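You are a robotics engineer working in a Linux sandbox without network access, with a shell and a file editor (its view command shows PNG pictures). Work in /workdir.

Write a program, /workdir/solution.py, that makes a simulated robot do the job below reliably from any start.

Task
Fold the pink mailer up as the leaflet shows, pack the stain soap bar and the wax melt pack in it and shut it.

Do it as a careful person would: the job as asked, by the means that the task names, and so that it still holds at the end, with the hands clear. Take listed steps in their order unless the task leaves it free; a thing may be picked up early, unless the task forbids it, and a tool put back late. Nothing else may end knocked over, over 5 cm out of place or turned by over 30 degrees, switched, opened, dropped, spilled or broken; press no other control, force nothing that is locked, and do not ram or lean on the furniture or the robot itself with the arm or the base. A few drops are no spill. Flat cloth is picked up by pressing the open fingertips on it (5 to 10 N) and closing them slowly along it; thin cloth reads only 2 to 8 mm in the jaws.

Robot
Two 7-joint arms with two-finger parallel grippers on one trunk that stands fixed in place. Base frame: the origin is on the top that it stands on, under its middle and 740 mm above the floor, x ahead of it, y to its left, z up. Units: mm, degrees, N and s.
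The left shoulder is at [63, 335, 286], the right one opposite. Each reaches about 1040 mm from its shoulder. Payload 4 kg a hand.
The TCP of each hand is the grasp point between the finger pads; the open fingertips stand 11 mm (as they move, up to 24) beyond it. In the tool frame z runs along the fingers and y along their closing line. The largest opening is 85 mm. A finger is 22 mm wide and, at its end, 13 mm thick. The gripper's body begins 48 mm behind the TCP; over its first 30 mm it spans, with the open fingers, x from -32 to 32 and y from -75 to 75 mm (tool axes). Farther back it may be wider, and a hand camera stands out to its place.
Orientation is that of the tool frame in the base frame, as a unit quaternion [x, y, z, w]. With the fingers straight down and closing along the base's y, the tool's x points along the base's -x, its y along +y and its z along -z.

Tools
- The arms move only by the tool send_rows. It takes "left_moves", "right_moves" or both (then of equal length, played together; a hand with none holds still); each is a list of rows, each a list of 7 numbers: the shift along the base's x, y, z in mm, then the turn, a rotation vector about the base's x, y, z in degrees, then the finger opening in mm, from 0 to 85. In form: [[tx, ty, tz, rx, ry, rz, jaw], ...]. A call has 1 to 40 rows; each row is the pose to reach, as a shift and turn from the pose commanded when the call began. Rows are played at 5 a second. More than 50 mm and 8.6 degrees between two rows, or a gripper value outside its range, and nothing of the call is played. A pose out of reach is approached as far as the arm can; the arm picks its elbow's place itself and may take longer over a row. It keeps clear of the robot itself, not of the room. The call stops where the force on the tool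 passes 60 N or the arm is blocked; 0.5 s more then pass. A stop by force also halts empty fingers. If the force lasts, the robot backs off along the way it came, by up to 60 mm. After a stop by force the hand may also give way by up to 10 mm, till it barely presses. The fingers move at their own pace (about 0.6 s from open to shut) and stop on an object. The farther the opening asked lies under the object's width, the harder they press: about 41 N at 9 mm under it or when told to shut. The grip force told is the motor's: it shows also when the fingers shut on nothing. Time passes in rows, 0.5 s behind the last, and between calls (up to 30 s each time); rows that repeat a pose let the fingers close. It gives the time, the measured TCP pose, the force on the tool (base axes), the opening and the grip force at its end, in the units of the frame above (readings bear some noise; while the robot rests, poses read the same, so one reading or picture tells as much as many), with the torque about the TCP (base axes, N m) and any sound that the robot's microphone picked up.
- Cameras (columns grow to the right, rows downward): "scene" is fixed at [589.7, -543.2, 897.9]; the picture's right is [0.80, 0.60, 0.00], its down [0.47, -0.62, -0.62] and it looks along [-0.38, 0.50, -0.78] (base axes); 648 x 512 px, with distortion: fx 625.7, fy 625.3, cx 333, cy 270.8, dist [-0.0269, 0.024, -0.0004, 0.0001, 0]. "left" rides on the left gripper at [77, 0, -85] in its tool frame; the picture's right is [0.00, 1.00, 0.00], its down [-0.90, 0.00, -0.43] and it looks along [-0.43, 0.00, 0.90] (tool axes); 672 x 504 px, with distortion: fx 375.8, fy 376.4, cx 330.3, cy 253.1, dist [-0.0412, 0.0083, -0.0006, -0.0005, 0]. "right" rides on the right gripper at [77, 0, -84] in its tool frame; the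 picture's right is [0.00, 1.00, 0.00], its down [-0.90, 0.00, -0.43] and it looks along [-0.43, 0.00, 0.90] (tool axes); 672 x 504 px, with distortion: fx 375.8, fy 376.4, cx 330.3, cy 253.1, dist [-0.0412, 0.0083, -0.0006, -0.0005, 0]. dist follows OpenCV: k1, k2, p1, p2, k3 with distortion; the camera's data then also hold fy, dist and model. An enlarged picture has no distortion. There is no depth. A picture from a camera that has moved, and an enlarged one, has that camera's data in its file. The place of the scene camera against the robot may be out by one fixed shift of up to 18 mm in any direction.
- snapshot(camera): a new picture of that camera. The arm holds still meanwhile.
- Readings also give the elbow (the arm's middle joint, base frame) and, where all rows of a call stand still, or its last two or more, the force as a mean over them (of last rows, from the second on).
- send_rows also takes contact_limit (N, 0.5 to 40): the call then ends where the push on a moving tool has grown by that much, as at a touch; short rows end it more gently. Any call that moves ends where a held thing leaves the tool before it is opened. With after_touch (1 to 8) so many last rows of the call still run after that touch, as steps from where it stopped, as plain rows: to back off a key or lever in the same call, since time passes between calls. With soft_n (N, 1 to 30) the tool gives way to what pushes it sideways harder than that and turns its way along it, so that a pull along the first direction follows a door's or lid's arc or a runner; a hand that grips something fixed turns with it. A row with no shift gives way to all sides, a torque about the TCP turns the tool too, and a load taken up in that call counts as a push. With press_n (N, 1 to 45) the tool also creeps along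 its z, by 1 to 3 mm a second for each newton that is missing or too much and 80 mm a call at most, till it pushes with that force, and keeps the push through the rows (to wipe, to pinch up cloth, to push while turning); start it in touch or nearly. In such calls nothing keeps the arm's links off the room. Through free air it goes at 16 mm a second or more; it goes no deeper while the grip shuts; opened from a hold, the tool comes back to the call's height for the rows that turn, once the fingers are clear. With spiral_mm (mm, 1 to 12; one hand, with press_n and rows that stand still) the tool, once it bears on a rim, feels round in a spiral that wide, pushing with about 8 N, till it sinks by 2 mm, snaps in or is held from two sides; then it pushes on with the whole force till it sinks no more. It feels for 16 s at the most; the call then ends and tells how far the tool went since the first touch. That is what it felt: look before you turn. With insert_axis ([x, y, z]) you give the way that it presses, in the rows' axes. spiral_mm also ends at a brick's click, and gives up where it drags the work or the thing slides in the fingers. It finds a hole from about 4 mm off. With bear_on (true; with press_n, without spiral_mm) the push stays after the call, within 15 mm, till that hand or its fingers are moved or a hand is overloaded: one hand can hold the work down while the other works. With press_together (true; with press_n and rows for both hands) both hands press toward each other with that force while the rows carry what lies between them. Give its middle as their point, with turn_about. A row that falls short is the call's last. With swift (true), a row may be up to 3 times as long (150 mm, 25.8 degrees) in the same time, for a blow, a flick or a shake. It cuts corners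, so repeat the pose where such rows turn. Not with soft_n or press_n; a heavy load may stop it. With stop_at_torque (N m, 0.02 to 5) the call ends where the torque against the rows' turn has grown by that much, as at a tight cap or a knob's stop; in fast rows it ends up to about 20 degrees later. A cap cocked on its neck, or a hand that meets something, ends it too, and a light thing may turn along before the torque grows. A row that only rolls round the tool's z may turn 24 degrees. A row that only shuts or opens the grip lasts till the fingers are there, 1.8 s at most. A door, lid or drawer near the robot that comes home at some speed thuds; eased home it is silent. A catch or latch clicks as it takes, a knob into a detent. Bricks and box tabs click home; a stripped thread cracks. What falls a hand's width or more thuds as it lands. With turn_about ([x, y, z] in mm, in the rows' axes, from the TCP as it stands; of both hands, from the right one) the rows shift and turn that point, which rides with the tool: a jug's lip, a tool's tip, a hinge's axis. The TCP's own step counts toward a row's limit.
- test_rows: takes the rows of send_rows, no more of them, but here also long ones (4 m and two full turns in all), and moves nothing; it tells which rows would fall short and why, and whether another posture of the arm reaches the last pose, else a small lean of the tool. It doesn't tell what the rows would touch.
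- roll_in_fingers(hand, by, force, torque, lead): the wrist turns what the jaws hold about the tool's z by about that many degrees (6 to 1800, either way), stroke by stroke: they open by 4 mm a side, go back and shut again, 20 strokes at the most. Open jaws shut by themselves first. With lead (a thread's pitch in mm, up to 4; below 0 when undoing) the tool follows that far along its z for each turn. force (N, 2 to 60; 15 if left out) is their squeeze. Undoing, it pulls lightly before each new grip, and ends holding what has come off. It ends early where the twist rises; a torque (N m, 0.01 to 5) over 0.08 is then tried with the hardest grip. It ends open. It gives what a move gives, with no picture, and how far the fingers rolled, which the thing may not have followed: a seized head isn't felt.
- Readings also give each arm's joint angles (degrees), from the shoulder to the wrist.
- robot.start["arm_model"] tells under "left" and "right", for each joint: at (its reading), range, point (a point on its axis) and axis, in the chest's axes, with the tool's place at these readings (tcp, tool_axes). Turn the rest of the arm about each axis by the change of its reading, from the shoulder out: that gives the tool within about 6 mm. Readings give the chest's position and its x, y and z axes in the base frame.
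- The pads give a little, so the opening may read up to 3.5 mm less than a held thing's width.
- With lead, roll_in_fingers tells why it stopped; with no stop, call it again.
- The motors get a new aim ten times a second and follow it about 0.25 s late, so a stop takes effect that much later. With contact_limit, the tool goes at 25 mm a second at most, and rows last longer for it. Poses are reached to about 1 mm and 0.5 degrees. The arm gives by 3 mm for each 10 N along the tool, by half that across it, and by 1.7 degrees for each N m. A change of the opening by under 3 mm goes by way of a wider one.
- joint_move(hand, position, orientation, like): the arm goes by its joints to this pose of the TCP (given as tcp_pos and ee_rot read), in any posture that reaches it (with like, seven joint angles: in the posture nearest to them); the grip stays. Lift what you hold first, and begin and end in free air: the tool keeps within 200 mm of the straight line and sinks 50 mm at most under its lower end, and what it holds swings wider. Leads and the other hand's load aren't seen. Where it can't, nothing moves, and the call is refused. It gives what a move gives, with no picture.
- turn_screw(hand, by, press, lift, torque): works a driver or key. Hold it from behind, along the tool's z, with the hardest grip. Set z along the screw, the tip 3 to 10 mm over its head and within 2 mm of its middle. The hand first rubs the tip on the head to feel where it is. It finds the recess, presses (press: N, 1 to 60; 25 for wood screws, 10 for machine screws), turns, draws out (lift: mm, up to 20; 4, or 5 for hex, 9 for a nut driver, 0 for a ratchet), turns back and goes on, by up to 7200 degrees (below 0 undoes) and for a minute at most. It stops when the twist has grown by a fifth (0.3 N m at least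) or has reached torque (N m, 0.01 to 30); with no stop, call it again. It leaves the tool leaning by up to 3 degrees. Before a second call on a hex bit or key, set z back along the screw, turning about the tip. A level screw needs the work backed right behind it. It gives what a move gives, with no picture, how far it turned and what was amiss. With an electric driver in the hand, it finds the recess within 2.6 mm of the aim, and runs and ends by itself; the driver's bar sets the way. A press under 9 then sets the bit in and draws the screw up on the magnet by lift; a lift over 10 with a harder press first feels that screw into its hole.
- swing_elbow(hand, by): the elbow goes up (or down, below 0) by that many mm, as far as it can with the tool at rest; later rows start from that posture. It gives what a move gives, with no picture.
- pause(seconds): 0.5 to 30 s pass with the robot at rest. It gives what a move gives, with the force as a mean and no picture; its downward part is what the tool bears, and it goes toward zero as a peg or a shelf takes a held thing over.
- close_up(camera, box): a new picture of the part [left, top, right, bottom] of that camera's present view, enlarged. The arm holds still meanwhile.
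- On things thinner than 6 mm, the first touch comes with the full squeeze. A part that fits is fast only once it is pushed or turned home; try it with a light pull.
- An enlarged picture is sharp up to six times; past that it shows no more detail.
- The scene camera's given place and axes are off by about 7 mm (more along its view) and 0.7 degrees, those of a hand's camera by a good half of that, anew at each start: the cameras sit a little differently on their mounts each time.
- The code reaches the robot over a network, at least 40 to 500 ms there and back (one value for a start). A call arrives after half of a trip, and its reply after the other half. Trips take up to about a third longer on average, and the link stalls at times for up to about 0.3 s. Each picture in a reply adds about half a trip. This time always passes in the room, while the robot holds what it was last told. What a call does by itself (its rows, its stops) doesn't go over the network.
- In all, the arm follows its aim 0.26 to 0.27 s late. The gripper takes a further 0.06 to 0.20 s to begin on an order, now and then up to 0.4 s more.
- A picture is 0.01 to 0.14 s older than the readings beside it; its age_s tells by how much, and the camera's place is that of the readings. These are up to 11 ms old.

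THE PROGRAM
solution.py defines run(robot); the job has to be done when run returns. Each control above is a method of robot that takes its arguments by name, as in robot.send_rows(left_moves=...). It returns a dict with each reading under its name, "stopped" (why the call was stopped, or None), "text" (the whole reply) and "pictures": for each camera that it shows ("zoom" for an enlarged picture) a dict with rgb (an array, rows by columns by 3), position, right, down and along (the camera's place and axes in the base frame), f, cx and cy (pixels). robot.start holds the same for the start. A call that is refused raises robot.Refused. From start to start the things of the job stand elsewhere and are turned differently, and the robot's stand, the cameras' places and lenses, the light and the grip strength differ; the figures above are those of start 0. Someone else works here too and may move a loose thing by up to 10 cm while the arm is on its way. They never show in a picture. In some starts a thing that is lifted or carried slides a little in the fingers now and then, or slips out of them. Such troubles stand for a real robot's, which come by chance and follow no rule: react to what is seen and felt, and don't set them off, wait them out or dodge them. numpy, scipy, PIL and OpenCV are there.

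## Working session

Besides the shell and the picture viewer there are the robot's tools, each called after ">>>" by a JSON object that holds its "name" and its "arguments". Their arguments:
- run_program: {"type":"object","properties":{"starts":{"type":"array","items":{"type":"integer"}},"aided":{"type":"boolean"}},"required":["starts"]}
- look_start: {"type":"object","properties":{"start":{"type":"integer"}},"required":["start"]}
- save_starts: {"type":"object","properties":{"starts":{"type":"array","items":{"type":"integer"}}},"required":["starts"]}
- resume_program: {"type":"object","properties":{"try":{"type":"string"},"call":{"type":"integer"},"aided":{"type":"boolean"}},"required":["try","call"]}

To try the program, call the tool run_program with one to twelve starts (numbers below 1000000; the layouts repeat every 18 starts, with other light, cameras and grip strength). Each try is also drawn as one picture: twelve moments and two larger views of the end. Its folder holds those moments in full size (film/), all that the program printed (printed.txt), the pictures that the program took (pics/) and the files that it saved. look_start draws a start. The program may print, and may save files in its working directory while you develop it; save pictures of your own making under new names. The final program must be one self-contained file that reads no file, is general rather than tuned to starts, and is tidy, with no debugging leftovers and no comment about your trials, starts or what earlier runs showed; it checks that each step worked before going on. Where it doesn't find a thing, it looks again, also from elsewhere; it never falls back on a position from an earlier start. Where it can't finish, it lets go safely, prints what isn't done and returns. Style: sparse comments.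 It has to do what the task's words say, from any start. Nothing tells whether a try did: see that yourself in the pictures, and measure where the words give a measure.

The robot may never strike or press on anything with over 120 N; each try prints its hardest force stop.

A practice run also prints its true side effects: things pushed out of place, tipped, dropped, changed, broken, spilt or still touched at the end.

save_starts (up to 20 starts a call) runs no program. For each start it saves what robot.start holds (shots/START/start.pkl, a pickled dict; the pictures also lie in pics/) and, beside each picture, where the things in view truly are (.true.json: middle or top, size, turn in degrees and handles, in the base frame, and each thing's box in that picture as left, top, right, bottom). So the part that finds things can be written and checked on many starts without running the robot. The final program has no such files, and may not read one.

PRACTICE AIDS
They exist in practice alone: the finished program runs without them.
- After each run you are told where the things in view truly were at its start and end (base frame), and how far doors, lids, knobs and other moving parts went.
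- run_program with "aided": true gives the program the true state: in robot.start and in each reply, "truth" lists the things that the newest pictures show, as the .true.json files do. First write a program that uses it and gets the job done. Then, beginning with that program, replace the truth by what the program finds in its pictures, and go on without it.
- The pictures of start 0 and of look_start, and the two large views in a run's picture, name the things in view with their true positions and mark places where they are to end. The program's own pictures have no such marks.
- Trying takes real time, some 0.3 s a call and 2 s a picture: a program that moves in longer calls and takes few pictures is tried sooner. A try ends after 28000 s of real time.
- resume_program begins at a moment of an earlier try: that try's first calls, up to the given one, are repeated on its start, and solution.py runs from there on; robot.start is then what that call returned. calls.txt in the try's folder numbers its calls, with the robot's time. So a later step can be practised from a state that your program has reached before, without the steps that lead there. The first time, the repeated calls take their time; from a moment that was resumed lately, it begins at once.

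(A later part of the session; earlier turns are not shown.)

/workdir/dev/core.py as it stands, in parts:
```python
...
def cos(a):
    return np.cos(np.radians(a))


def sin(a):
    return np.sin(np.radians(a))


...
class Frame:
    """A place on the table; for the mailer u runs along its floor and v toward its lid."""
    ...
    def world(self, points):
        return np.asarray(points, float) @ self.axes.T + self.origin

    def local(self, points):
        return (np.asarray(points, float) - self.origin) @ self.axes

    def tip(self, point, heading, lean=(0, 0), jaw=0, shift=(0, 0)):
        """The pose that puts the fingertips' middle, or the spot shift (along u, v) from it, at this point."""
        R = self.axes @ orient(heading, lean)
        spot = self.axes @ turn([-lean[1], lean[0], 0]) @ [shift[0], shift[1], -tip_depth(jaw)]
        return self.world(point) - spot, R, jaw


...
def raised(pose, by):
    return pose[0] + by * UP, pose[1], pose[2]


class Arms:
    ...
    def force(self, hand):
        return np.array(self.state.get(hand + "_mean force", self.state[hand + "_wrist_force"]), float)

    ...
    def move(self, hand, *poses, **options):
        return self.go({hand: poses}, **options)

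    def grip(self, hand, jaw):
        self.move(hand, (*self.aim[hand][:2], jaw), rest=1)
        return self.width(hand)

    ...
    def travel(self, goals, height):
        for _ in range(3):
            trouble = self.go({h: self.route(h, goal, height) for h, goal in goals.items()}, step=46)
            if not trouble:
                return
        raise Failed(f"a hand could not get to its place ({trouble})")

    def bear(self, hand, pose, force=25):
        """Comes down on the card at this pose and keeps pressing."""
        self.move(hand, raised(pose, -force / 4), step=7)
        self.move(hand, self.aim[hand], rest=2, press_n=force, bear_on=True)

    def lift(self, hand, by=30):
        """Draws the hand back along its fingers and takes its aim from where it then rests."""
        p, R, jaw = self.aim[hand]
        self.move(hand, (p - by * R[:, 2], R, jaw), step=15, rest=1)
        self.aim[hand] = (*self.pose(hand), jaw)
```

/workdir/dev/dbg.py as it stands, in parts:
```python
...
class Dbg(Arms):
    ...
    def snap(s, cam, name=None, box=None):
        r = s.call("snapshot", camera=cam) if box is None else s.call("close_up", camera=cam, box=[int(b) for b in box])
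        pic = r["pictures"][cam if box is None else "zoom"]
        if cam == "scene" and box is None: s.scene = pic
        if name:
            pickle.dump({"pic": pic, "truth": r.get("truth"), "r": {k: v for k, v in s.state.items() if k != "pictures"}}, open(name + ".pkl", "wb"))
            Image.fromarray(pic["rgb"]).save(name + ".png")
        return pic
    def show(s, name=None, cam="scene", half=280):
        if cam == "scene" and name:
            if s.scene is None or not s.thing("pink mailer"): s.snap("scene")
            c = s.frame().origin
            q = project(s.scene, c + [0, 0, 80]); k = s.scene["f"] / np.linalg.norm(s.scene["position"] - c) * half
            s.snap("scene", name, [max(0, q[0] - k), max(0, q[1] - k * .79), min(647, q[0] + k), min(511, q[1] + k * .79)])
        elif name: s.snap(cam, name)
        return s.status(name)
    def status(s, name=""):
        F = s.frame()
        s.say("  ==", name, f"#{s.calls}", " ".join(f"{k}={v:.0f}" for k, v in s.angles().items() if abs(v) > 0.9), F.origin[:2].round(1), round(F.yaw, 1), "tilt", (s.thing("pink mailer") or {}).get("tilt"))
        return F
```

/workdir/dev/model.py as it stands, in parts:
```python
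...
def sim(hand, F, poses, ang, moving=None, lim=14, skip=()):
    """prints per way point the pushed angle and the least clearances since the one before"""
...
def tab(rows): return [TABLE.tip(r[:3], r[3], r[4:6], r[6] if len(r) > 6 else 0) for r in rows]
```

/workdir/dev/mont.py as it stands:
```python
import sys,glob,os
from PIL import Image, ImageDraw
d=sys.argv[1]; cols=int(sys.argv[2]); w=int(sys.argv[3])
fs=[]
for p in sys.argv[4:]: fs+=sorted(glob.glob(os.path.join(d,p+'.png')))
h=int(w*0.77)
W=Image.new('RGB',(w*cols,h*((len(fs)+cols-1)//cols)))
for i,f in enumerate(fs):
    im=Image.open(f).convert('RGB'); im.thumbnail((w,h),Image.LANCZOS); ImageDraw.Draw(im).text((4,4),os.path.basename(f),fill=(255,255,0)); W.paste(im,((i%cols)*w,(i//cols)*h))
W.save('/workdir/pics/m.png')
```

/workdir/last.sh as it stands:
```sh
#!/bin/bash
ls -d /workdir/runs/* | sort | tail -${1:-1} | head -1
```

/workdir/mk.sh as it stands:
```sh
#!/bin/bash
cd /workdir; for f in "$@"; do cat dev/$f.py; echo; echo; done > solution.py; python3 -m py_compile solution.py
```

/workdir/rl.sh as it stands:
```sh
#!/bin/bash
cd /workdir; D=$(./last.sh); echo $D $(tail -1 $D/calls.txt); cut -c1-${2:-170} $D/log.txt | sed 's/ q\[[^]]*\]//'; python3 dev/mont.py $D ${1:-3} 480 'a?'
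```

```bash
cd /workdir; ./rl.sh 2
```

```text
/workdir/runs/032_start10 143 237.9 s snapshot
  ==  #1 ri=34 rt=48 ro=12 rbe=70 rfe=70 lfe=-3 F=61 lbe=-4 B=70 lt=-1 li=1 [283.2   1. ] 90.0 tilt 0
#2 t218 l tip[138,-1,52] e[-0.2,-1.2,0.7] F[6.5,0.4,7.5] w3.5 ri=10 rt=30 ro=51 rbe=72 rfe=70 lfe=-3 F=61 lbe=-4 B=70
#3 t220 l tip[139,-1,53] e[0.0,-1.2,0.7] F[0.2,0.4,0.1] w25.0 ri=23 rt=24 ro=42 rbe=70
#4 t222 l tip[135,1,134] e[-2.4,0.2,-1.1] F[-0.4,-0.5,-1.1] w25.0 ri=26 ro=37
  == a0 #5 ri=26 lfe=-3 F=61 lbe=-4 B=70 lt=-1 rt=24 rbe=70 rfe=70 ro=37 [283.8   1. ] 90.0 tilt 0
#6 t225 l tip[154,1,83] e[-3.5,0.0,-1.6] F[0.9,0.8,1.5] w59.9 ri=48 rt=30 ro=54 rbe=74
#7 t227 l tip[124,1,80] e[-3.9,0.0,-1.3] F[0.4,-0.3,0.7] w59.9 rt=34 ri=55 ro=72 rbe=82 rfe=80
#8 t228 l tip[87,0,73] e[-4.3,-0.2,-2.5] F[-0.7,-1.2,1.3] w55.3 ri=60 rt=36 ro=83 rbe=86 rfe=86
#9 t229 l tip[76,1,62] e[-3.3,0.1,1.6] F[1.6,0.8,9.6] w51.2 ri=66 ro=90 rbe=94 rfe=94
  == a1 #10 ri=66 rt=36 ro=90 rbe=94 rfe=94 lfe=-3 F=61 lbe=-4 B=70 lt=-1 [283.8   1. ] 90.0 tilt 0
#12 t232 l tip[78,0,52] e[-0.8,-0.3,1.5] F[-1.3,0.6,3.9] w46.1 ri=87 rt=30 rbe=90 rfe=90
  ==  #13 ri=87 rt=29 ro=89 rbe=90 rfe=90 lfe=-3 F=61 lbe=-4 B=70 lt=-1 [283.8   1. ] 90.0 tilt 0
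#14 t235 l tip[79,1,47] e[-0.9,-0.0,5.8] F[1.8,1.0,14.5] w43.7 ri=100 rt=23
  ==  #15 ri=101 rt=22 ro=90 rbe=90 rfe=90 lfe=-3 F=62 lbe=-4 B=70 lt=-1 [283.8   1.2] 90.0 tilt 0
#16 t237 l tip[79,0,46] e[-2.9,-0.2,10.4] F[0.5,4.3,27.7] w41.4 ri=104 rt=20
  ==  #17 ri=104 rt=20 ro=90 rbe=90 rfe=90 lfe=-3 F=62 lbe=-4 B=70 lt=-1 [283.8   1.2] 90.0 tilt 0
  == a2 #18 ri=104 rt=20 ro=90 rbe=90 rfe=90 lfe=-3 F=62 lbe=-4 B=70 lt=-1 [283.8   1.2] 90.0 tilt 0
  == a3 #19 ri=104 rt=19 ro=90 rbe=90 rfe=90 lfe=-3 F=62 lbe=-4 B=70 lt=-1 [283.8   1.2] 90.0 tilt 0
```

View /workdir/pics/m.png

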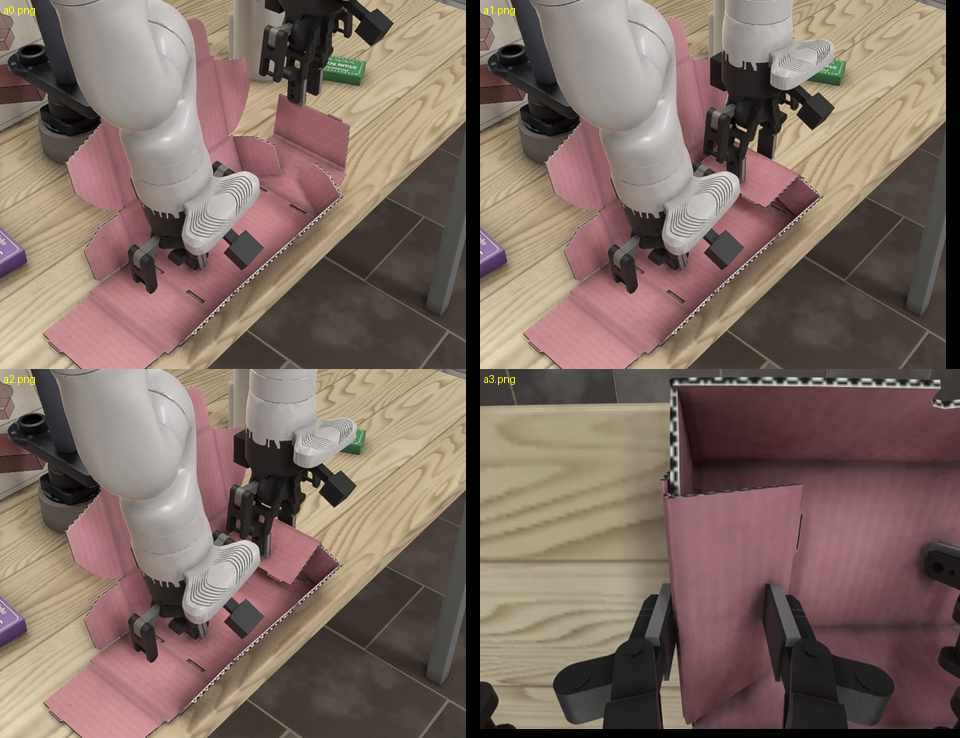

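```bash
cd /workdir
cat runs/021_start10/log.txt | cut -c1-170 | sed 's/ q\[[^]]*\]//'; cat dev/e14.py; cat runs/021_start10/calls.txt | sed -n '33,60p' | tr '\n' ';'
```

```text
#2 t80 l tip[28,-59,26] e[0.0,-0.3,0.5] F[-0.3,-1.3,1.2] w2.7 F=88 B=62 L=6
  ==  #2 F=88 B=62 L=6 [283.   -0.8] 90.0 tilt 1
#3 t85 r tip[-182,1,15] e[0.1,1.0,0.4] F[0.0,-1.0,-0.9] w0.0 
#4 t87 r tip[-182,-1,2] e[0.4,-0.3,8.9] F[0.2,2.3,26.6] w0.0 
#5 t88 r tip[-182,-1,2] e[0.4,-0.3,8.7] F[-0.1,3.6,36.8] w0.0 
#6 t90 l tip[29,-60,38] e[-0.1,-0.3,-0.5] F[-0.2,-0.0,-0.2] w84.6 F=48
#7 t91 l tip[29,-59,98] e[0.0,0.4,-0.3] F[0.1,0.2,-0.1] w84.6 
  ==  #7 li=1 F=48 B=62 L=6 [282.2  -0.8] 90.0 tilt 0
#8 t98 l tip[65,186,235] e[-0.0,0.4,-0.2] F[-0.4,-0.5,-0.1] w0.1 
#9 t99 l tip[65,186,185] e[-0.3,0.4,-0.1] F[-1.0,0.6,0.7] w0.1 
  == a0 #10 li=1 lt=-1 L=6 B=62 F=48 [283.  -1.] 90.0 tilt 0
#11 t102 l tip[20,-14,180] e[0.1,-0.2,0.4] F[-0.4,0.2,1.0] w0.1 L=10 B=108
  ==  #11 li=1 lt=-1 L=10 B=108 F=48 [283.  -1.] 90.0 tilt 0
#12 t104 l tip[21,-14,110] e[0.6,-0.1,-0.4] F[0.1,1.4,0.4] w0.1 B=121
  ==  #12 li=1 lt=-1 L=11 B=121 F=48 [283.  -1.] 90.0 tilt 0
#13 t105 l tip[19,13,47] e[-0.4,0.2,2.3] F[-0.1,-0.5,6.0] w0.1 B=137 L=11 lbe=-2 rbe=-2
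  ==  #13 li=1 lt=-1 B=137 L=11 lbe=-2 F=48 rbe=-2 [283.   -0.8] 90.0 tilt 0
#14 t107 l tip[17,21,33] e[-2.7,0.6,8.5] F[0.9,2.6,22.0] w0.1 B=143 L=9 lbe=-10 rbe=-10
  == a1 #15 li=1 lt=-1 B=144 L=9 lbe=-12 rbe=-12 F=48 [283.   -0.8] 90.0 tilt 0
#16 t111 l tip[40,101,260] e[0.4,0.2,0.2] F[-0.4,0.6,0.2] w0.1 lbe=-4 B=81 rbe=-4
  == a2 #17 li=1 lt=-1 lbe=-4 L=8 B=81 F=48 rbe=-4 [283.  -1.] 90.0 tilt 0
#18 t116 l tip[-45,-137,20] e[0.5,-1.3,0.1] F[0.1,0.9,-0.1] w0.1 
#19 t118 l tip[-45,-75,46] e[0.0,-1.4,0.2] F[0.0,-2.3,-0.6] w0.1 li=2 F=87 lo=-2
  ==  #19 li=2 F=87 lo=-2 lbe=-4 B=81 L=8 [283.   -0.8] 90.0 tilt 0
#20 t121 l tip[-46,-32,33] e[-0.2,-8.4,12.7] F[5.0,-7.4,23.5] w0.1 F=142 lo=0 lfe=-7 rfe=-7
  == a3 #21 li=1 lt=-1 F=143 lfe=-9 lbe=-4 B=81 L=8 rfe=-9 [283.   -0.8] 90.0 tilt 0
#22 t124 l tip[-45,-86,90] e[-0.1,0.2,0.1] F[-0.6,-0.4,0.3] w0.1 lfe=-3 F=75 rfe=-3
  == a4 #23 li=1 lt=-1 lbe=-4 lfe=-3 F=75 L=8 B=81 rfe=-3 [283.  -1.] 90.0 tilt 0
def run(robot):
    g = Dbg(robot); g.snap("scene")
    F = Frame(378.8, 53.4, 90.3)
    G = Frame(283, 0, 90)
    carry(g, "left", F, G, G.yaw - F.yaw)
    F = g.status()
    hold = F.tip([-182, 0, 3], -90, (-10, 0))
    g.travel({"right": raised(hold, 12)}, 120)
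    g.bear("right", hold, 38)
    g.grip("left", 85)
    g.move("left", raised(g.aim["left"], 60))
    F = g.status()
    P = lambda u, v, z, lean=0: F.tip([u, v, z], 180, (0, lean))
    g.travel({"left": P(65, 185, 235)}, 270)
    g.move("left", P(65, 185, 185))
    g.show("a0")
    g.move("left", P(55, 120, 195), P(40, 59, 200, 5), P(20, -15, 180, 18))
    g.status()
    g.move("left", P(20, -15, 110, 20))
    g.status()
    g.move("left", P(20, 12, 45, 20), step=15)
    g.status()
    g.move("left", P(20, 20, 24, 20), step=8)
    g.show("a1")
    g.move("left", P(20, 12, 45, 20), P(20, -15, 110, 20), P(20, 0, 180, 18), P(20, 70, 200, 10), P(40, 100, 225, 0), P(40, 100, 260, 0))
    F = g.show("a2")
    Q = lambda v, z: F.tip([-45, v, z], -90, (0, 0), 0, (0, 11))
    g.travel({"left": Q(-125, 20)}, 280)
    g.move("left", Q(-107, 22), Q(-88, 38), Q(-62, 46), step=12)
    g.status()
    g.move("left", *[Q(-59 - 50 * cos(a), 3 + 50 * sin(a)) for a in (105, 120, 135, 150, 160)], step=12)
    g.show("a3")
    g.move("left", *[Q(-59 - 50 * cos(a), 3 + 50 * sin(a)) for a in (135, 110, 85)], Q(-75, 90))
    g.show("a4")
33 76.7 s close_up;34 77.1 s snapshot;35 79.6 s send_rows;36 85.0 s send_rows;37 86.6 s send_rows;38 87.9 s send_rows;39 89.9 s send_rows;40 91.3 s send_rows;41 97.6 s send_rows;42 98.8 s send_rows;43 99.0 s close_up;44 102.0 s send_rows;45 103.5 s send_rows;46 105.3 s send_rows;47 106.7 s send_rows;48 107.0 s close_up;49 111.1 s send_rows;50 111.4 s close_up;51 116.2 s send_rows;52 118.5 s send_rows;53 121.1 s send_rows;54 121.4 s close_up;55 123.6 s send_rows;56 123.8 s close_up;
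```

View /workdir/pics/rect.png

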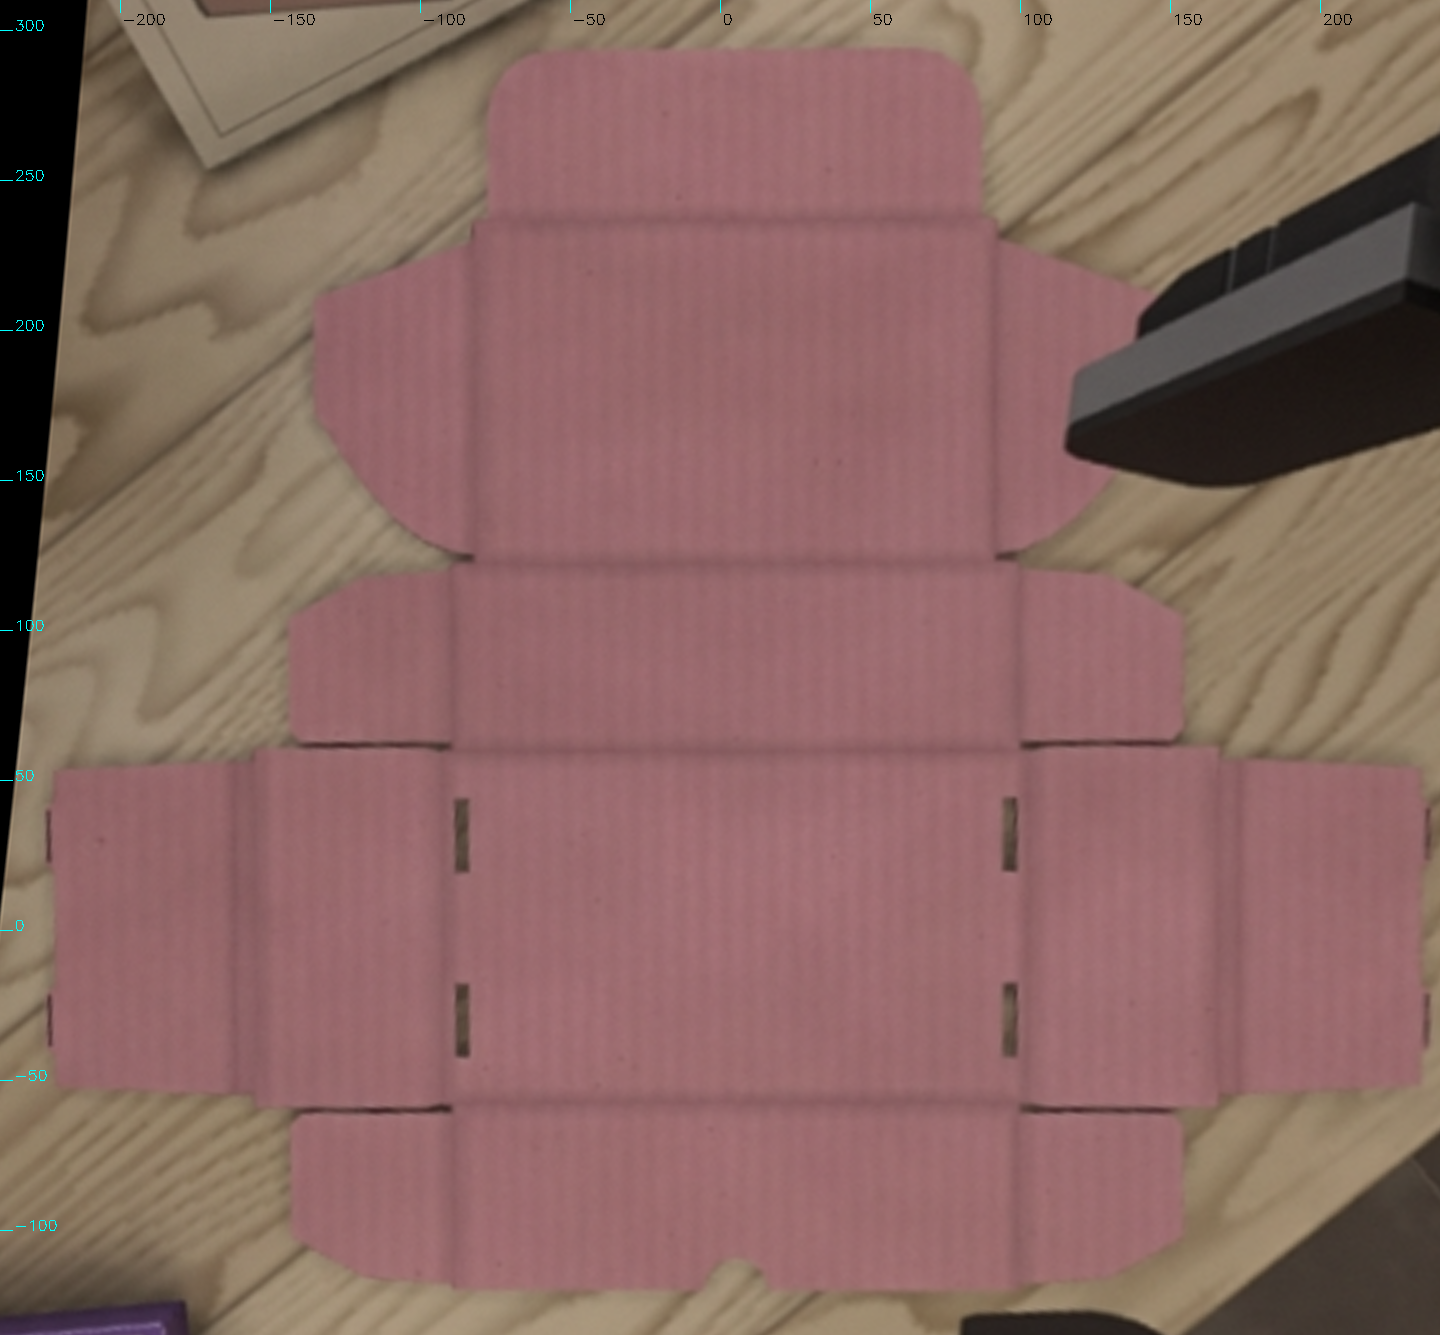

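```bash
cd /workdir
cat > dev/ops.py <<'E'
HAND_OF = {1: "left", -1: "right"}

def carry(g, h, F, G, dyaw):
    p, R, jaw = g.aim[h]; pl, Rl = F.local(p), F.axes.T @ R
    n = int(np.ceil(max(abs(dyaw) / 5, np.linalg.norm(G.origin - F.origin) / 15)))
    path = []
    for t in np.linspace(0, 1, n + 1)[1:]:
        K = Frame(*(F.origin + (G.origin - F.origin) * t)[:2], F.yaw + dyaw * t)
        path.append((K.world(pl), K.axes @ Rl, jaw))
    g.move(h, *path, step=40)

def lift_edge(g, h, tip, length, overlap, angles, height):
    """tip(d, z): pose with the finger's front face d out from the crease"""
    g.travel({h: raised(tip(length + 8, 0), 14)}, height)
    g.move(h, tip(length + 8, -2), step=6)
    g.move(h, tip(length - overlap, -2), step=6)
    path = [tip(length - overlap, 3)]
    for th, over, below in angles:
        path.append(tip(length * cos(th) - over, length * sin(th) - below))
    g.move(h, *path, step=length / 6 + 2)

def mirrored(F, s, rows):
    return [F.tip([s * r[0], r[1], r[2]], r[3] if s > 0 else 180 - r[3], (s * r[4], r[5]), r[6] if len(r) > 6 else 0) for r in rows]

FRONT=[(150,-100,60,-90,10,-24),(142,-92,14,-90,12,-26),(140,-60,14,-90,20,-24),(130,-36,14,-90,25,-17),(110,-20,14,-95,24,-10),(90,-17,13,-115,14,-4),(75,-22,13,-130,5,4)]
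BACK=[(185,60,50,0,34,-24),(168,90,16,0,35,-24),(148,86,16,0,35,-24),(148,52,15,-15,30,-22),(130,33,15,-65,27,-22),(109,20,15,-90,24,-21),(89,17,14,-90,10,-21),(76,20,13,-90,2,-22)]

def hold_strip(g, F, s):
    pose, = mirrored(F, s, [(182, 0, 3, -90, 10, 0)])
    g.travel({HAND_OF[s]: raised(pose, 12)}, 100)
    g.bear(HAND_OF[s], pose, 38)

def fold_ears(g, F, s):
    h = HAND_OF[s]
    g.travel({h: mirrored(F, s, [(200, -20, 90, 0, 30, -24)])[0]}, 90)
    g.move(h, *mirrored(F, s, BACK[:3]))
    g.move(h, *mirrored(F, s, BACK[3:]), step=12)
    g.status()
    g.move(h, *mirrored(F, s, [(66, -8, 14, -90, 2, -16)]), step=7)
    g.move(h, *mirrored(F, s, [(66, -12, 85, -90, 2, -16), FRONT[0][:2] + (85,) + FRONT[0][3:], FRONT[1]]))
    g.move(h, *mirrored(F, s, FRONT[2:]), step=12)
    g.status()
    g.move(h, *mirrored(F, s, [(68, 6, 14, -110, 4, -6)]), step=7)
    g.move(h, *mirrored(F, s, [(68, -5, 85, -90, 4, -14), (150, -30, 90, -90, 10, -10)]))

def clamp_walls(g, F, s):
    h = HAND_OF[s]
    P = lambda z, jaw: mirrored(F, s, [(104, 0, z, 0, 0, 0, jaw)])[0]
    g.travel({h: mirrored(F, s, [(190, -20, 85, 0, 0, 0, 85)])[0]}, 85)
    g.move(h, P(80, 85))
    g.move(h, P(63, 85), step=5)
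    g.show("a1")
    for z, jaw in ((62, 75), (60, 65), (58, 55), (56, 45), (54, 40)):
        g.move(h, P(z, jaw), rest=1)
    g.move(h, g.aim[h], rest=2, press_n=30, bear_on=True)
E
cat > dev/e20.py <<'E'
def run(robot):
    g = Dbg(robot); g.snap("scene")
    F = g.status()
    fold_ears(g, F, 1)
    F = g.show("a0")
    hold_strip(g, F, 1)
    g.lift("right")
    fold_ears(g, F, -1)
    F = g.show("a2")
    clamp_walls(g, F, -1)
    F = g.show("a3")
E
./mk.sh core dbg ops e20; python3 - <<'E'
exec(open('/workdir/dev/model.py').read()); exec(open('/workdir/dev/ops.py').read())
F=Frame(283,0,90)
rows=BACK[3:]+[(66,-8,14,-90,2,-16),(66,-12,85,-90,2,-16)]
sim("left",F,tab(rows),dict(F=76,B=81,L=8,rbe=20),"rbe")
print()
rows=[(66,-12,85,-90,2,-16),FRONT[0][:2] + (85,) + FRONT[0][3:]]+FRONT[1:]+[(68,6,14,-110,4,-6),(68,-5,85,-90,4,-14),(150,-30,90,-90,10,-10)]
sim("left",F,tab(rows),dict(F=76,B=81,L=8,rbe=70),"rfe")
print()
rows=[(-190,-20,85,180,0,0,85),(-104,0,80,180,0,0,85),(-104,0,67,180,0,0,85)]
sim("right",F,tab(rows),dict(F=70,B=75,L=8,lbe=70,lfe=70))
rows=[(-104,0,62,180,0,0,50),(-104,0,60,180,0,0,42)]
for L in (8,-10,-20): sim("right",F,tab(rows),dict(F=91,B=91,L=L,lbe=70,lfe=70))
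E
```

```text
0 32 rbe/pad+@[142, 37, 29] d289 q[-57, 38, -22] 
1 60 rbe/pad+@[122, 18, 13] d293 q[-54, 38, 17] 
2 90 rbe/pad+@[96, 9, 16] d318 q[-52, 38, 33] 
3 120 rbe/pad+@[77, 27, 20] d342 q[-31, 39, -2] rfe:11cube F:12cube
4 138 rbe/pad+@[63, 30, 18] d391 q[-21, 44, -19] F:8cube rfe:12cube
5 138  d410 q[-18, 40, -23] F:14cube
6 138  d414 q[-15, 52, -28] 

0 0  d430 q[-15, 52, -28] 
1 0  d431 q[-17, 65, -5] 
2 0  d475 q[-22, 57, 1] 
3 26 rfe/pad+@[129, -51, 23] d422 q[-32, 50, 15] 
4 60 rfe/pad+@[119, -26, 23] d357 q[-47, 39, 33] 
5 92 rfe/link+@[96, -38, 58] d311 q[-64, 29, 50] 
6 120 rfe/pad+@[74, -22, 17] d311 q[-54, 17, 45] 
7 136 rfe/pad+@[58, -22, 14] d315 q[-3, 11, -3] 
8 136  d333 q[-17, 24, -8] L:5plug rw:8plug rbe:13link-
9 136  d359 q[-16, 47, -26] L:9plug rw:12plug
10 136  d356 q[-20, 41, -6] 

0 0  d304 q[0, 27, -121] 
1 0  d306 q[0, 30, -136] lw:7knuckle+ L:7knuckle+ lfe:14pad-
2 0  d333 q[0, 27, -136] L:5knuckle+ lfe:1pad- lbe:2pad+ lw:5knuckle+
0 0  d335 q[0, 28, -136] L:-1body T:-1body lfe:2pad- lbe:2pad+ lw:-1link+
1 0  d335 q[0, 28, -136] L:-1body T:-1body lfe:1pad- lbe:1pad+ lw:-1body
0 0  d335 q[0, 28, -136] L:0knuckle+ T:6knuckle+ lfe:2pad- lbe:2pad+ lw:-1knuckle+
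1 0  d335 q[0, 28, -136] L:0knuckle+ T:6knuckle+ lfe:1pad- lbe:1pad+ lw:-1knuckle+
0 0  d335 q[0, 28, -136] L:1knuckle+ lfe:2pad- lbe:2pad+ lw:0knuckle+
1 0  d335 q[0, 28, -136] L:1knuckle+ lfe:1pad- lbe:1pad+ lw:0knuckle+
```

```bash
cd /workdir; python3 - <<'E'
s=open('dev/ops.py').read()
s=s.replace("(68, 6, 14, -110, 4, -6)","(68, 6, 14, -110, 4, -12)").replace("(68, -5, 85, -90, 4, -14)","(68, -8, 85, -90, 4, -16)")
s=s.replace("""    g.travel({h: mirrored(F, s, [(190, -20, 85, 0, 0, 0, 85)])[0]}, 85)
    g.move(h, P(80, 85))""","""    g.travel({h: mirrored(F, s, [(190, -35, 85, 0, 0, 0, 85)])[0]}, 85)
    g.move(h, *mirrored(F, s, [(104, -35, 85, 0, 0, 0, 85)]), P(78, 85))""")
open('dev/ops.py','w').write(s)
E
./mk.sh core dbg ops e20
```

```text
(no output)
```

>>> {"name": "resume_program", "arguments": {"try": "021_start10", "call": 56, "aided": true}}

```text
start 10: the program ran to its end; ended at 194 s after 34 calls; force stops 0; side effects: gift box left front ear is still touched; gift box flap is still touched; gift box left dust is still touched; gift box left back ear is still touched; gift box right inner is still touched; picture: runs/033_start10/film.png
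truly, at the start (base frame, mm): pink mailer middle [214.0, 93.0, 2.0], turned 112.0 degrees; stain soap bar middle [166.0, 394.0, 10.0], turned -157.0 degrees; pink mailer inside top [210.0, 92.0, 3.0], turned 112.0 degrees; wax melt pack middle [89.0, -202.0, 10.0], turned -3.0 degrees; pink mailer left front ear middle [343.0, 15.0, 2.0], turned to -0.0 degrees (shut 90.0, open 0.0); pink mailer front wall middle [298.0, 128.0, 2.0], turned to 0.0 degrees (shut 90.0, open 0.0); pink mailer left outer wall middle [264.0, -27.0, 2.0], turned to -0.0 degrees (shut 90.0, open 0.0); pink mailer left wall top middle [277.0, -59.0, 2.0], turned to 0.0 degrees (shut 90.0, open 0.0); pink mailer left inner wall middle [290.0, -91.0, 2.0], turned to 0.0 degrees (shut 90.0, open 0.0); pink mailer left back ear middle [178.0, -53.0, 2.0], turned to 0.0 degrees (shut 90.0, open 0.0); pink mailer right front ear middle [250.0, 239.0, 2.0], turned to -0.0 degrees (shut 90.0, open 0.0); pink mailer back wall middle [130.0, 59.0, 2.0], turned to -0.0 degrees (shut 90.0, open 0.0); pink mailer right outer wall middle [165.0, 213.0, 2.0], turned to -0.0 degrees (shut 90.0, open 0.0); pink mailer right wall top middle [151.0, 246.0, 2.0], turned to 0.0 degrees (shut 90.0, open 0.0); pink mailer left lid wing middle [90.0, -77.0, 2.0], turned to 0.0 degrees (shut 90.0, open 0.0)
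truly, at the end (base frame, mm): pink mailer middle [283.0, -1.0, 2.0], turned 90.0 degrees; pink mailer inside top [279.0, -1.0, 3.0], turned 90.0 degrees; wax melt pack middle [89.0, -202.0, 10.0], turned -3.0 degrees; pink mailer right inner wall middle [283.0, 199.0, 1.0], turned to 1.3 degrees (shut 90.0, open 0.0); pink mailer right wall top middle [283.0, 164.0, 1.0], turned to -1.2 degrees (shut 90.0, open 0.0); pink mailer left front ear middle [316.0, -105.0, 31.0], turned to 69.3 degrees (shut 90.0, open 0.0); pink mailer left back ear middle [250.0, -105.0, 31.0], turned to 69.6 degrees (shut 90.0, open 0.0); pink mailer right outer wall middle [283.0, 129.0, 2.0], turned to -0.0 degrees (shut 90.0, open 0.0); pink mailer left lid wing middle [228.0, -111.0, 123.0], turned to -1.5 degrees (shut 90.0, open 0.0); pink mailer left outer wall middle [283.0, -131.0, 2.0], turned to 0.0 degrees (shut 90.0, open 0.0); pink mailer right back ear middle [250.0, 104.0, 31.0], turned to 68.5 degrees (shut 90.0, open 0.0); pink mailer right front ear middle [316.0, 104.0, 31.0], turned to 68.7 degrees (shut 90.0, open 0.0); pink mailer left wall top middle [283.0, -165.0, 2.0], turned to -0.2 degrees (shut 90.0, open 0.0); pink mailer left inner wall middle [283.0, -200.0, 2.0], turned to 1.1 degrees (shut 90.0, open 0.0); pink mailer front wall middle [341.0, -1.0, 33.0], turned to 92.4 degrees (shut 90.0, open 0.0); pink mailer lid middle [228.0, -1.0, 122.0], turned to -0.9 degrees (shut 90.0, open 0.0)
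truly, parts that move: pink mailer left front ear turns from 90 (shut) to 0 (open) degrees: -0 at the start, -3.1 to 134.8 on the way, 69.3 at the end; pink mailer front wall turns from 90 (shut) to 0 (open) degrees: 0 at the start, 0 to 92.4 on the way, 92.4 at the end; pink mailer left outer wall turns from 90 (shut) to 0 (open) degrees: -0 at the start, -0 to 0.1 on the way, 0 at the end; pink mailer left wall top turns from 90 (shut) to 0 (open) degrees: 0 at the start, -1.2 to 0 on the way, -0.2 at the end; pink mailer left inner wall turns from 90 (shut) to 0 (open) degrees: 0 at the start, 0 to 1.4 on the way, 1.1 at the end; pink mailer left back ear turns from 90 (shut) to 0 (open) degrees: 0 at the start, -4.5 to 132 on the way, 69.6 at the end; pink mailer right front ear turns from 90 (shut) to 0 (open) degrees: -0 at the start, -3.1 to 135 on the way, 68.7 at the end; pink mailer back wall turns from 90 (shut) to 0 (open) degrees: -0 at the start, -0 to 86.1 on the way, 86.1 at the end
```

```bash
cd /workdir; ./rl.sh 2
```

```text
/workdir/runs/033_start10 90 194.0 s close_up
  ==  #1 li=1 lt=-1 lbe=-4 lfe=-3 F=75 L=8 B=81 rfe=-3 [283.  -1.] 90.0 tilt 0
#2 t128 l tip[199,-20,90] e[-0.5,0.0,-0.1] F[0.3,0.1,0.2] w0.0 lbe=-4 lfe=-3 rfe=-3 rbe=-4
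#3 t130 l tip[147,86,15] e[-0.5,-0.5,-1.3] F[1.6,-0.3,1.0] w0.0 rbe=1
#4 t134 l tip[75,20,12] e[-0.6,0.1,-0.9] F[-0.4,-0.0,0.3] w0.0 rbe=134 B=74 F=75
  ==  #4 li=1 lt=-1 rbe=134 rfe=-3 lfe=-3 B=74 lbe=-4 F=75 [283.   -0.8] 90.0 tilt 0
#5 t136 l tip[65,-7,13] e[-0.3,0.8,-0.6] F[0.6,-0.6,0.7] w0.0 rbe=69
#6 t139 l tip[141,-92,13] e[-0.4,0.1,-0.9] F[0.4,0.2,-0.2] w0.0 
#7 t143 l tip[74,-23,13] e[-0.8,-0.5,-0.1] F[0.4,-2.0,0.6] w0.0 rfe=135
  ==  #7 rfe=135 li=1 lt=-1 rbe=68 F=76 lfe=-3 lbe=-4 B=72 [283.   -0.8] 90.0 tilt 0
#8 t144 l tip[67,6,14] e[-0.7,0.2,0.1] F[-0.5,0.8,0.9] w0.0 rfe=93 F=70
#9 t146 l tip[149,-30,90] e[-0.6,0.2,0.2] F[-1.0,0.2,0.1] w0.0 rfe=69
  == a0 #10 li=1 lt=-1 rfe=69 lfe=-3 lbe=-4 rbe=68 [283.   -0.7] 90.0 tilt 0
#11 t149 l tip[181,1,14] e[-0.7,0.7,-0.9] F[0.6,0.4,0.0] w0.0 
#12 t151 l tip[181,0,2] e[-0.6,0.4,8.8] F[0.0,-0.3,42.7] w0.0 
#13 t152 l tip[181,0,2] e[-0.6,0.3,8.8] F[0.2,-1.3,38.6] w0.0 
#14 t153 r tip[-187,1,19] e[-0.6,0.9,-12.8] F[0.4,-0.1,-0.3] w0.0 
#15 t158 r tip[-200,-20,90] e[0.0,-0.4,0.1] F[-0.2,0.5,-0.6] w0.0 
#16 t160 r tip[-148,86,16] e[0.0,0.5,0.5] F[-1.6,-0.1,-0.7] w0.0 lbe=4
#17 t164 r tip[-76,19,14] e[-0.0,-1.1,0.6] F[-1.0,0.1,0.5] w0.0 lbe=132
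  ==  #17 ri=1 rt=-1 lbe=132 lfe=-3 rbe=68 rfe=69 lt=-1 B=75 F=70 [283.   -0.8] 90.0 tilt 0
#18 t166 r tip[-65,-8,14] e[0.9,0.3,-0.1] F[0.1,-0.9,0.1] w0.0 lbe=68
#19 t169 r tip[-142,-93,15] e[0.3,-1.1,0.5] F[0.4,-0.7,0.8] w0.0 
#20 t173 r tip[-74,-22,13] e[0.7,-0.5,0.3] F[-0.1,0.3,0.7] w0.0 lfe=135 F=76
  ==  #20 lfe=135 ri=1 rt=-1 lbe=68 F=76 rfe=69 rbe=68 lt=-1 B=73 li=1 [283.   -0.6] 90.0 tilt 0
#21 t174 r tip[-67,6,15] e[0.8,0.3,0.6] F[-0.4,1.4,1.4] w0.0 lfe=92 F=68
#22 t176 r tip[-150,-31,90] e[-0.1,-0.6,-0.3] F[0.5,0.3,-0.4] w0.0 lfe=69
  == a2 #23 ri=1 rt=-1 lfe=69 rbe=68 rfe=69 lt=-1 lbe=68 li=1 [283.   -0.7] 90.0 tilt 0
#24 t181 r tip[-190,-36,85] e[-0.2,-0.8,0.6] F[-0.1,0.2,-0.8] w84.6 
#25 t183 r tip[-104,-1,79] e[0.3,-0.8,0.7] F[-0.2,1.5,-0.1] w84.6 
#26 t184 r tip[-103,-1,66] e[0.7,-1.0,2.6] F[0.2,0.0,3.7] w84.9 
  == a1 #27 ri=1 rt=-1 lbe=68 lfe=69 rbe=68 rfe=69 lt=-1 li=1 B=73 [283.   -0.8] 90.0 tilt 0
#28 t186 r tip[-104,-1,65] e[0.1,-0.9,2.3] F[-2.3,-0.8,6.9] w76.0 B=78
#29 t188 r tip[-104,0,63] e[0.4,-0.3,3.0] F[0.4,1.1,9.0] w65.3 lw=-2 B=82
#30 t189 r tip[-104,0,62] e[0.3,-0.2,3.4] F[-0.8,1.2,10.3] w56.0 lw=-5 B=86
#31 t191 r tip[-103,-1,60] e[0.9,-0.7,3.8] F[-0.1,1.1,10.4] w44.9 
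#32 t192 r tip[-103,0,59] e[1.0,-0.4,4.7] F[-0.6,0.6,9.9] w39.1 lbe=70
#33 t194 r tip[-103,-3,55] e[1.1,-3.4,0.9] F[-1.8,-1.2,22.5] w42.1 lw=-2 F=92
  == a3 #34 ri=1 rt=-1 lfe=69 lbe=70 lw=-2 rbe=68 rfe=69 li=1 F=92 [283.   -0.7] 90.0 tilt 0
```

View /workdir/pics/m.png

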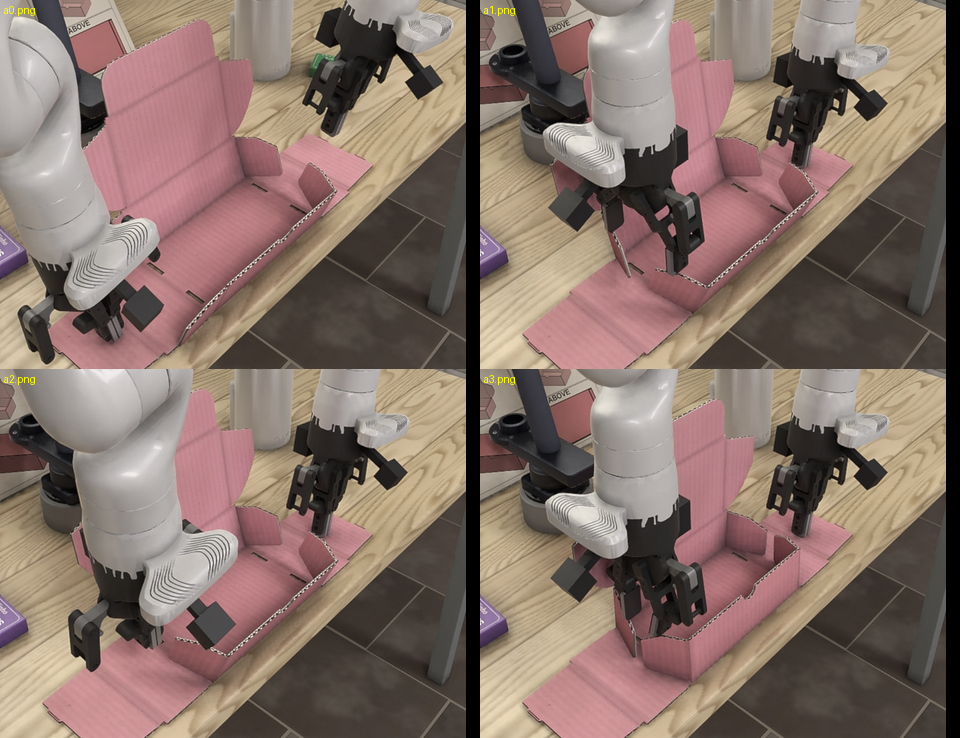

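```bash
cd /workdir
cat >> dev/ops.py <<'E'

def lid_back(g, F, s):
    h = HAND_OF[s]
    g.travel({h: mirrored(F, s, [(60, 0, 150, -90, 5, -25)])[0]}, 150)
    g.move(h, *mirrored(F, s, [(60, 85, 150, -90, 5, -25)]), step=15)
    g.status()
    g.move(h, *mirrored(F, s, [(60, 0, 150, -90, 5, -25)]))

def raise_side(g, F, s):
    h = HAND_OF[s]
    E = lambda u, z: F.tip([s * u, 0, z], 90 - 90 * s, (0, -3), 0, (-11 * s, 0))
    Q = lambda u, z, jaw: F.tip([s * u, 0, z], -90, (0, 0), jaw)
    g.travel({h: E(238, 12)}, 100)
    g.move(h, E(238, -2), step=6); g.move(h, E(222, -2), step=6)
    g.move(h, E(222, 3), E(220.5, 13), E(216, 24), E(206, 35), E(196, 36), E(186, 31), E(172, 28), E(162, 26), step=10)
    g.status()
    g.move(h, E(215, 40), E(215, 90))
    g.travel({h: Q(182, 12, 70)}, 80)
    g.move(h, *[Q(168 + 14 * j / 70, 6 + 6 * j / 70, j) for j in (58, 46, 34, 22, 12, 6, 0)], rest=2)
    g.move(h, *[Q(98 + 70 * cos(a), 6 + 70 * sin(a), 0) for a in (10, 20, 30, 45, 60, 75, 90)], step=10)

def crease_top(g, F, s):
    h = HAND_OF[s]
    Q = lambda u, z, jaw: F.tip([s * u, 0, z], -90, (0, 0), jaw)
    g.grip(h, 10)
    g.move(h, Q(98, 65, 10), step=5); g.grip(h, 0)
    g.move(h, *[Q(99 + 63 * cos(a), 2 + 63 * sin(a), 0) for a in (80, 70, 60, 45, 30, 20, 10, 4)], step=8)
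    g.status()
    g.move(h, *[Q(99 + 63 * cos(a), 2 + 63 * sin(a), 0) for a in (20, 35, 50)], step=10)
    g.grip(h, 25)
    g.move(h, Q(138, 135, 25))

def roll_side(g, F, s):
    h = HAND_OF[s]
    Q = lambda u, z, jaw: F.tip([s * u, 0, z], -90, (0, 0), jaw)
    g.move(h, Q(225, 135, 60), Q(215, 85, 60), Q(158, 85, 60))
    g.move(h, Q(128, 81, 60))
    g.move(h, Q(91, 75, 55))
    g.move(h, Q(79, 60, 50))
    g.show("a1")
    for u, z, jaw in ((79, 50, 46), (80, 41, 42), (83, 35, 36), (87, 32, 28), (91, 31, 20), (94, 30, 14), (95, 30, 8)):
        g.move(h, Q(u, z, jaw), step=6, rest=1)
        g.snap("scene"); g.status()
        if g.force(h)[2] > 20: break
E
cat > dev/e21.py <<'E'
def run(robot):
    g = Dbg(robot); g.snap("scene")
    F = g.status()
    g.lift("left")
    lid_back(g, F, 1)
    raise_side(g, F, 1)
    g.show("a0")
    crease_top(g, F, 1)
    roll_side(g, F, 1)
    g.show("a2"); g.show("a3", "left")
E
./mk.sh core dbg ops e21
```

```text
(no output)
```

>>> {"name": "resume_program", "arguments": {"try": "033_start10", "call": 90, "aided": true}}

```text
start 10: the program ran to its end; ended at 259 s after 42 calls; force stops 0; side effects: none; picture: runs/034_start10/film.png
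truly, at the start (base frame, mm): pink mailer middle [214.0, 93.0, 2.0], turned 112.0 degrees; stain soap bar middle [166.0, 394.0, 10.0], turned -157.0 degrees; pink mailer inside top [210.0, 92.0, 3.0], turned 112.0 degrees; wax melt pack middle [89.0, -202.0, 10.0], turned -3.0 degrees; pink mailer left front ear middle [343.0, 15.0, 2.0], turned to -0.0 degrees (shut 90.0, open 0.0); pink mailer front wall middle [298.0, 128.0, 2.0], turned to 0.0 degrees (shut 90.0, open 0.0); pink mailer left outer wall middle [264.0, -27.0, 2.0], turned to -0.0 degrees (shut 90.0, open 0.0); pink mailer left wall top middle [277.0, -59.0, 2.0], turned to 0.0 degrees (shut 90.0, open 0.0); pink mailer left inner wall middle [290.0, -91.0, 2.0], turned to 0.0 degrees (shut 90.0, open 0.0); pink mailer left back ear middle [178.0, -53.0, 2.0], turned to 0.0 degrees (shut 90.0, open 0.0); pink mailer right front ear middle [250.0, 239.0, 2.0], turned to -0.0 degrees (shut 90.0, open 0.0); pink mailer back wall middle [130.0, 59.0, 2.0], turned to -0.0 degrees (shut 90.0, open 0.0); pink mailer right outer wall middle [165.0, 213.0, 2.0], turned to -0.0 degrees (shut 90.0, open 0.0); pink mailer right wall top middle [151.0, 246.0, 2.0], turned to 0.0 degrees (shut 90.0, open 0.0); pink mailer left lid wing middle [90.0, -77.0, 2.0], turned to 0.0 degrees (shut 90.0, open 0.0)
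truly, at the end (base frame, mm): pink mailer middle [285.0, -9.0, 2.0], turned 90.0 degrees; stain soap bar middle [166.0, 394.0, 10.0], turned -157.0 degrees; pink mailer inside top [281.0, -9.0, 3.0], turned 90.0 degrees; wax melt pack middle [89.0, -202.0, 10.0], turned -3.0 degrees; pink mailer right back ear middle [239.0, 95.0, 38.0], turned to 68.8 degrees (shut 90.0, open 0.0); pink mailer right front ear middle [327.0, 96.0, 37.0], turned to 68.9 degrees (shut 90.0, open 0.0); pink mailer left front ear middle [329.0, -114.0, 37.0], turned to 65.9 degrees (shut 90.0, open 0.0); pink mailer left back ear middle [239.0, -118.0, 37.0], turned to 58.6 degrees (shut 90.0, open 0.0); pink mailer right outer wall middle [284.0, 121.0, 2.0], turned to 0.2 degrees (shut 90.0, open 0.0); pink mailer left outer wall middle [286.0, -139.0, 2.0], turned to 0.0 degrees (shut 90.0, open 0.0); pink mailer right wall top middle [284.0, 156.0, 2.0], turned to -0.4 degrees (shut 90.0, open 0.0); pink mailer left wall top middle [286.0, -174.0, 2.0], turned to -0.0 degrees (shut 90.0, open 0.0); pink mailer right lid wing middle [194.0, 101.0, 118.0], turned to 0.5 degrees (shut 90.0, open 0.0); pink mailer right inner wall middle [283.0, 190.0, 2.0], turned to 0.4 degrees (shut 90.0, open 0.0); pink mailer left lid wing middle [195.0, -120.0, 118.0], turned to -0.4 degrees (shut 90.0, open 0.0); pink mailer left inner wall middle [286.0, -208.0, 2.0], turned to 1.0 degrees (shut 90.0, open 0.0)
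truly, parts that move: pink mailer left front ear turns from 90 (shut) to 0 (open) degrees: -0 at the start, -3.1 to 134.4 on the way, 65.9 at the end; pink mailer front wall turns from 90 (shut) to 0 (open) degrees: 0 at the start, 0 to 92.5 on the way, 75.2 at the end; pink mailer left outer wall turns from 90 (shut) to 0 (open) degrees: -0 at the start, -0 to 0.1 on the way, 0 at the end; pink mailer left wall top turns from 90 (shut) to 0 (open) degrees: 0 at the start, -1.2 to 0 on the way, -0 at the end; pink mailer left inner wall turns from 90 (shut) to 0 (open) degrees: 0 at the start, 0 to 1.4 on the way, 1 at the end; pink mailer left back ear turns from 90 (shut) to 0 (open) degrees: 0 at the start, -4.5 to 132.3 on the way, 58.6 at the end; pink mailer right front ear turns from 90 (shut) to 0 (open) degrees: -0 at the start, -3.1 to 134.8 on the way, 68.9 at the end; pink mailer back wall turns from 90 (shut) to 0 (open) degrees: -0 at the start, -0 to 91.4 on the way, 72.6 at the end
```

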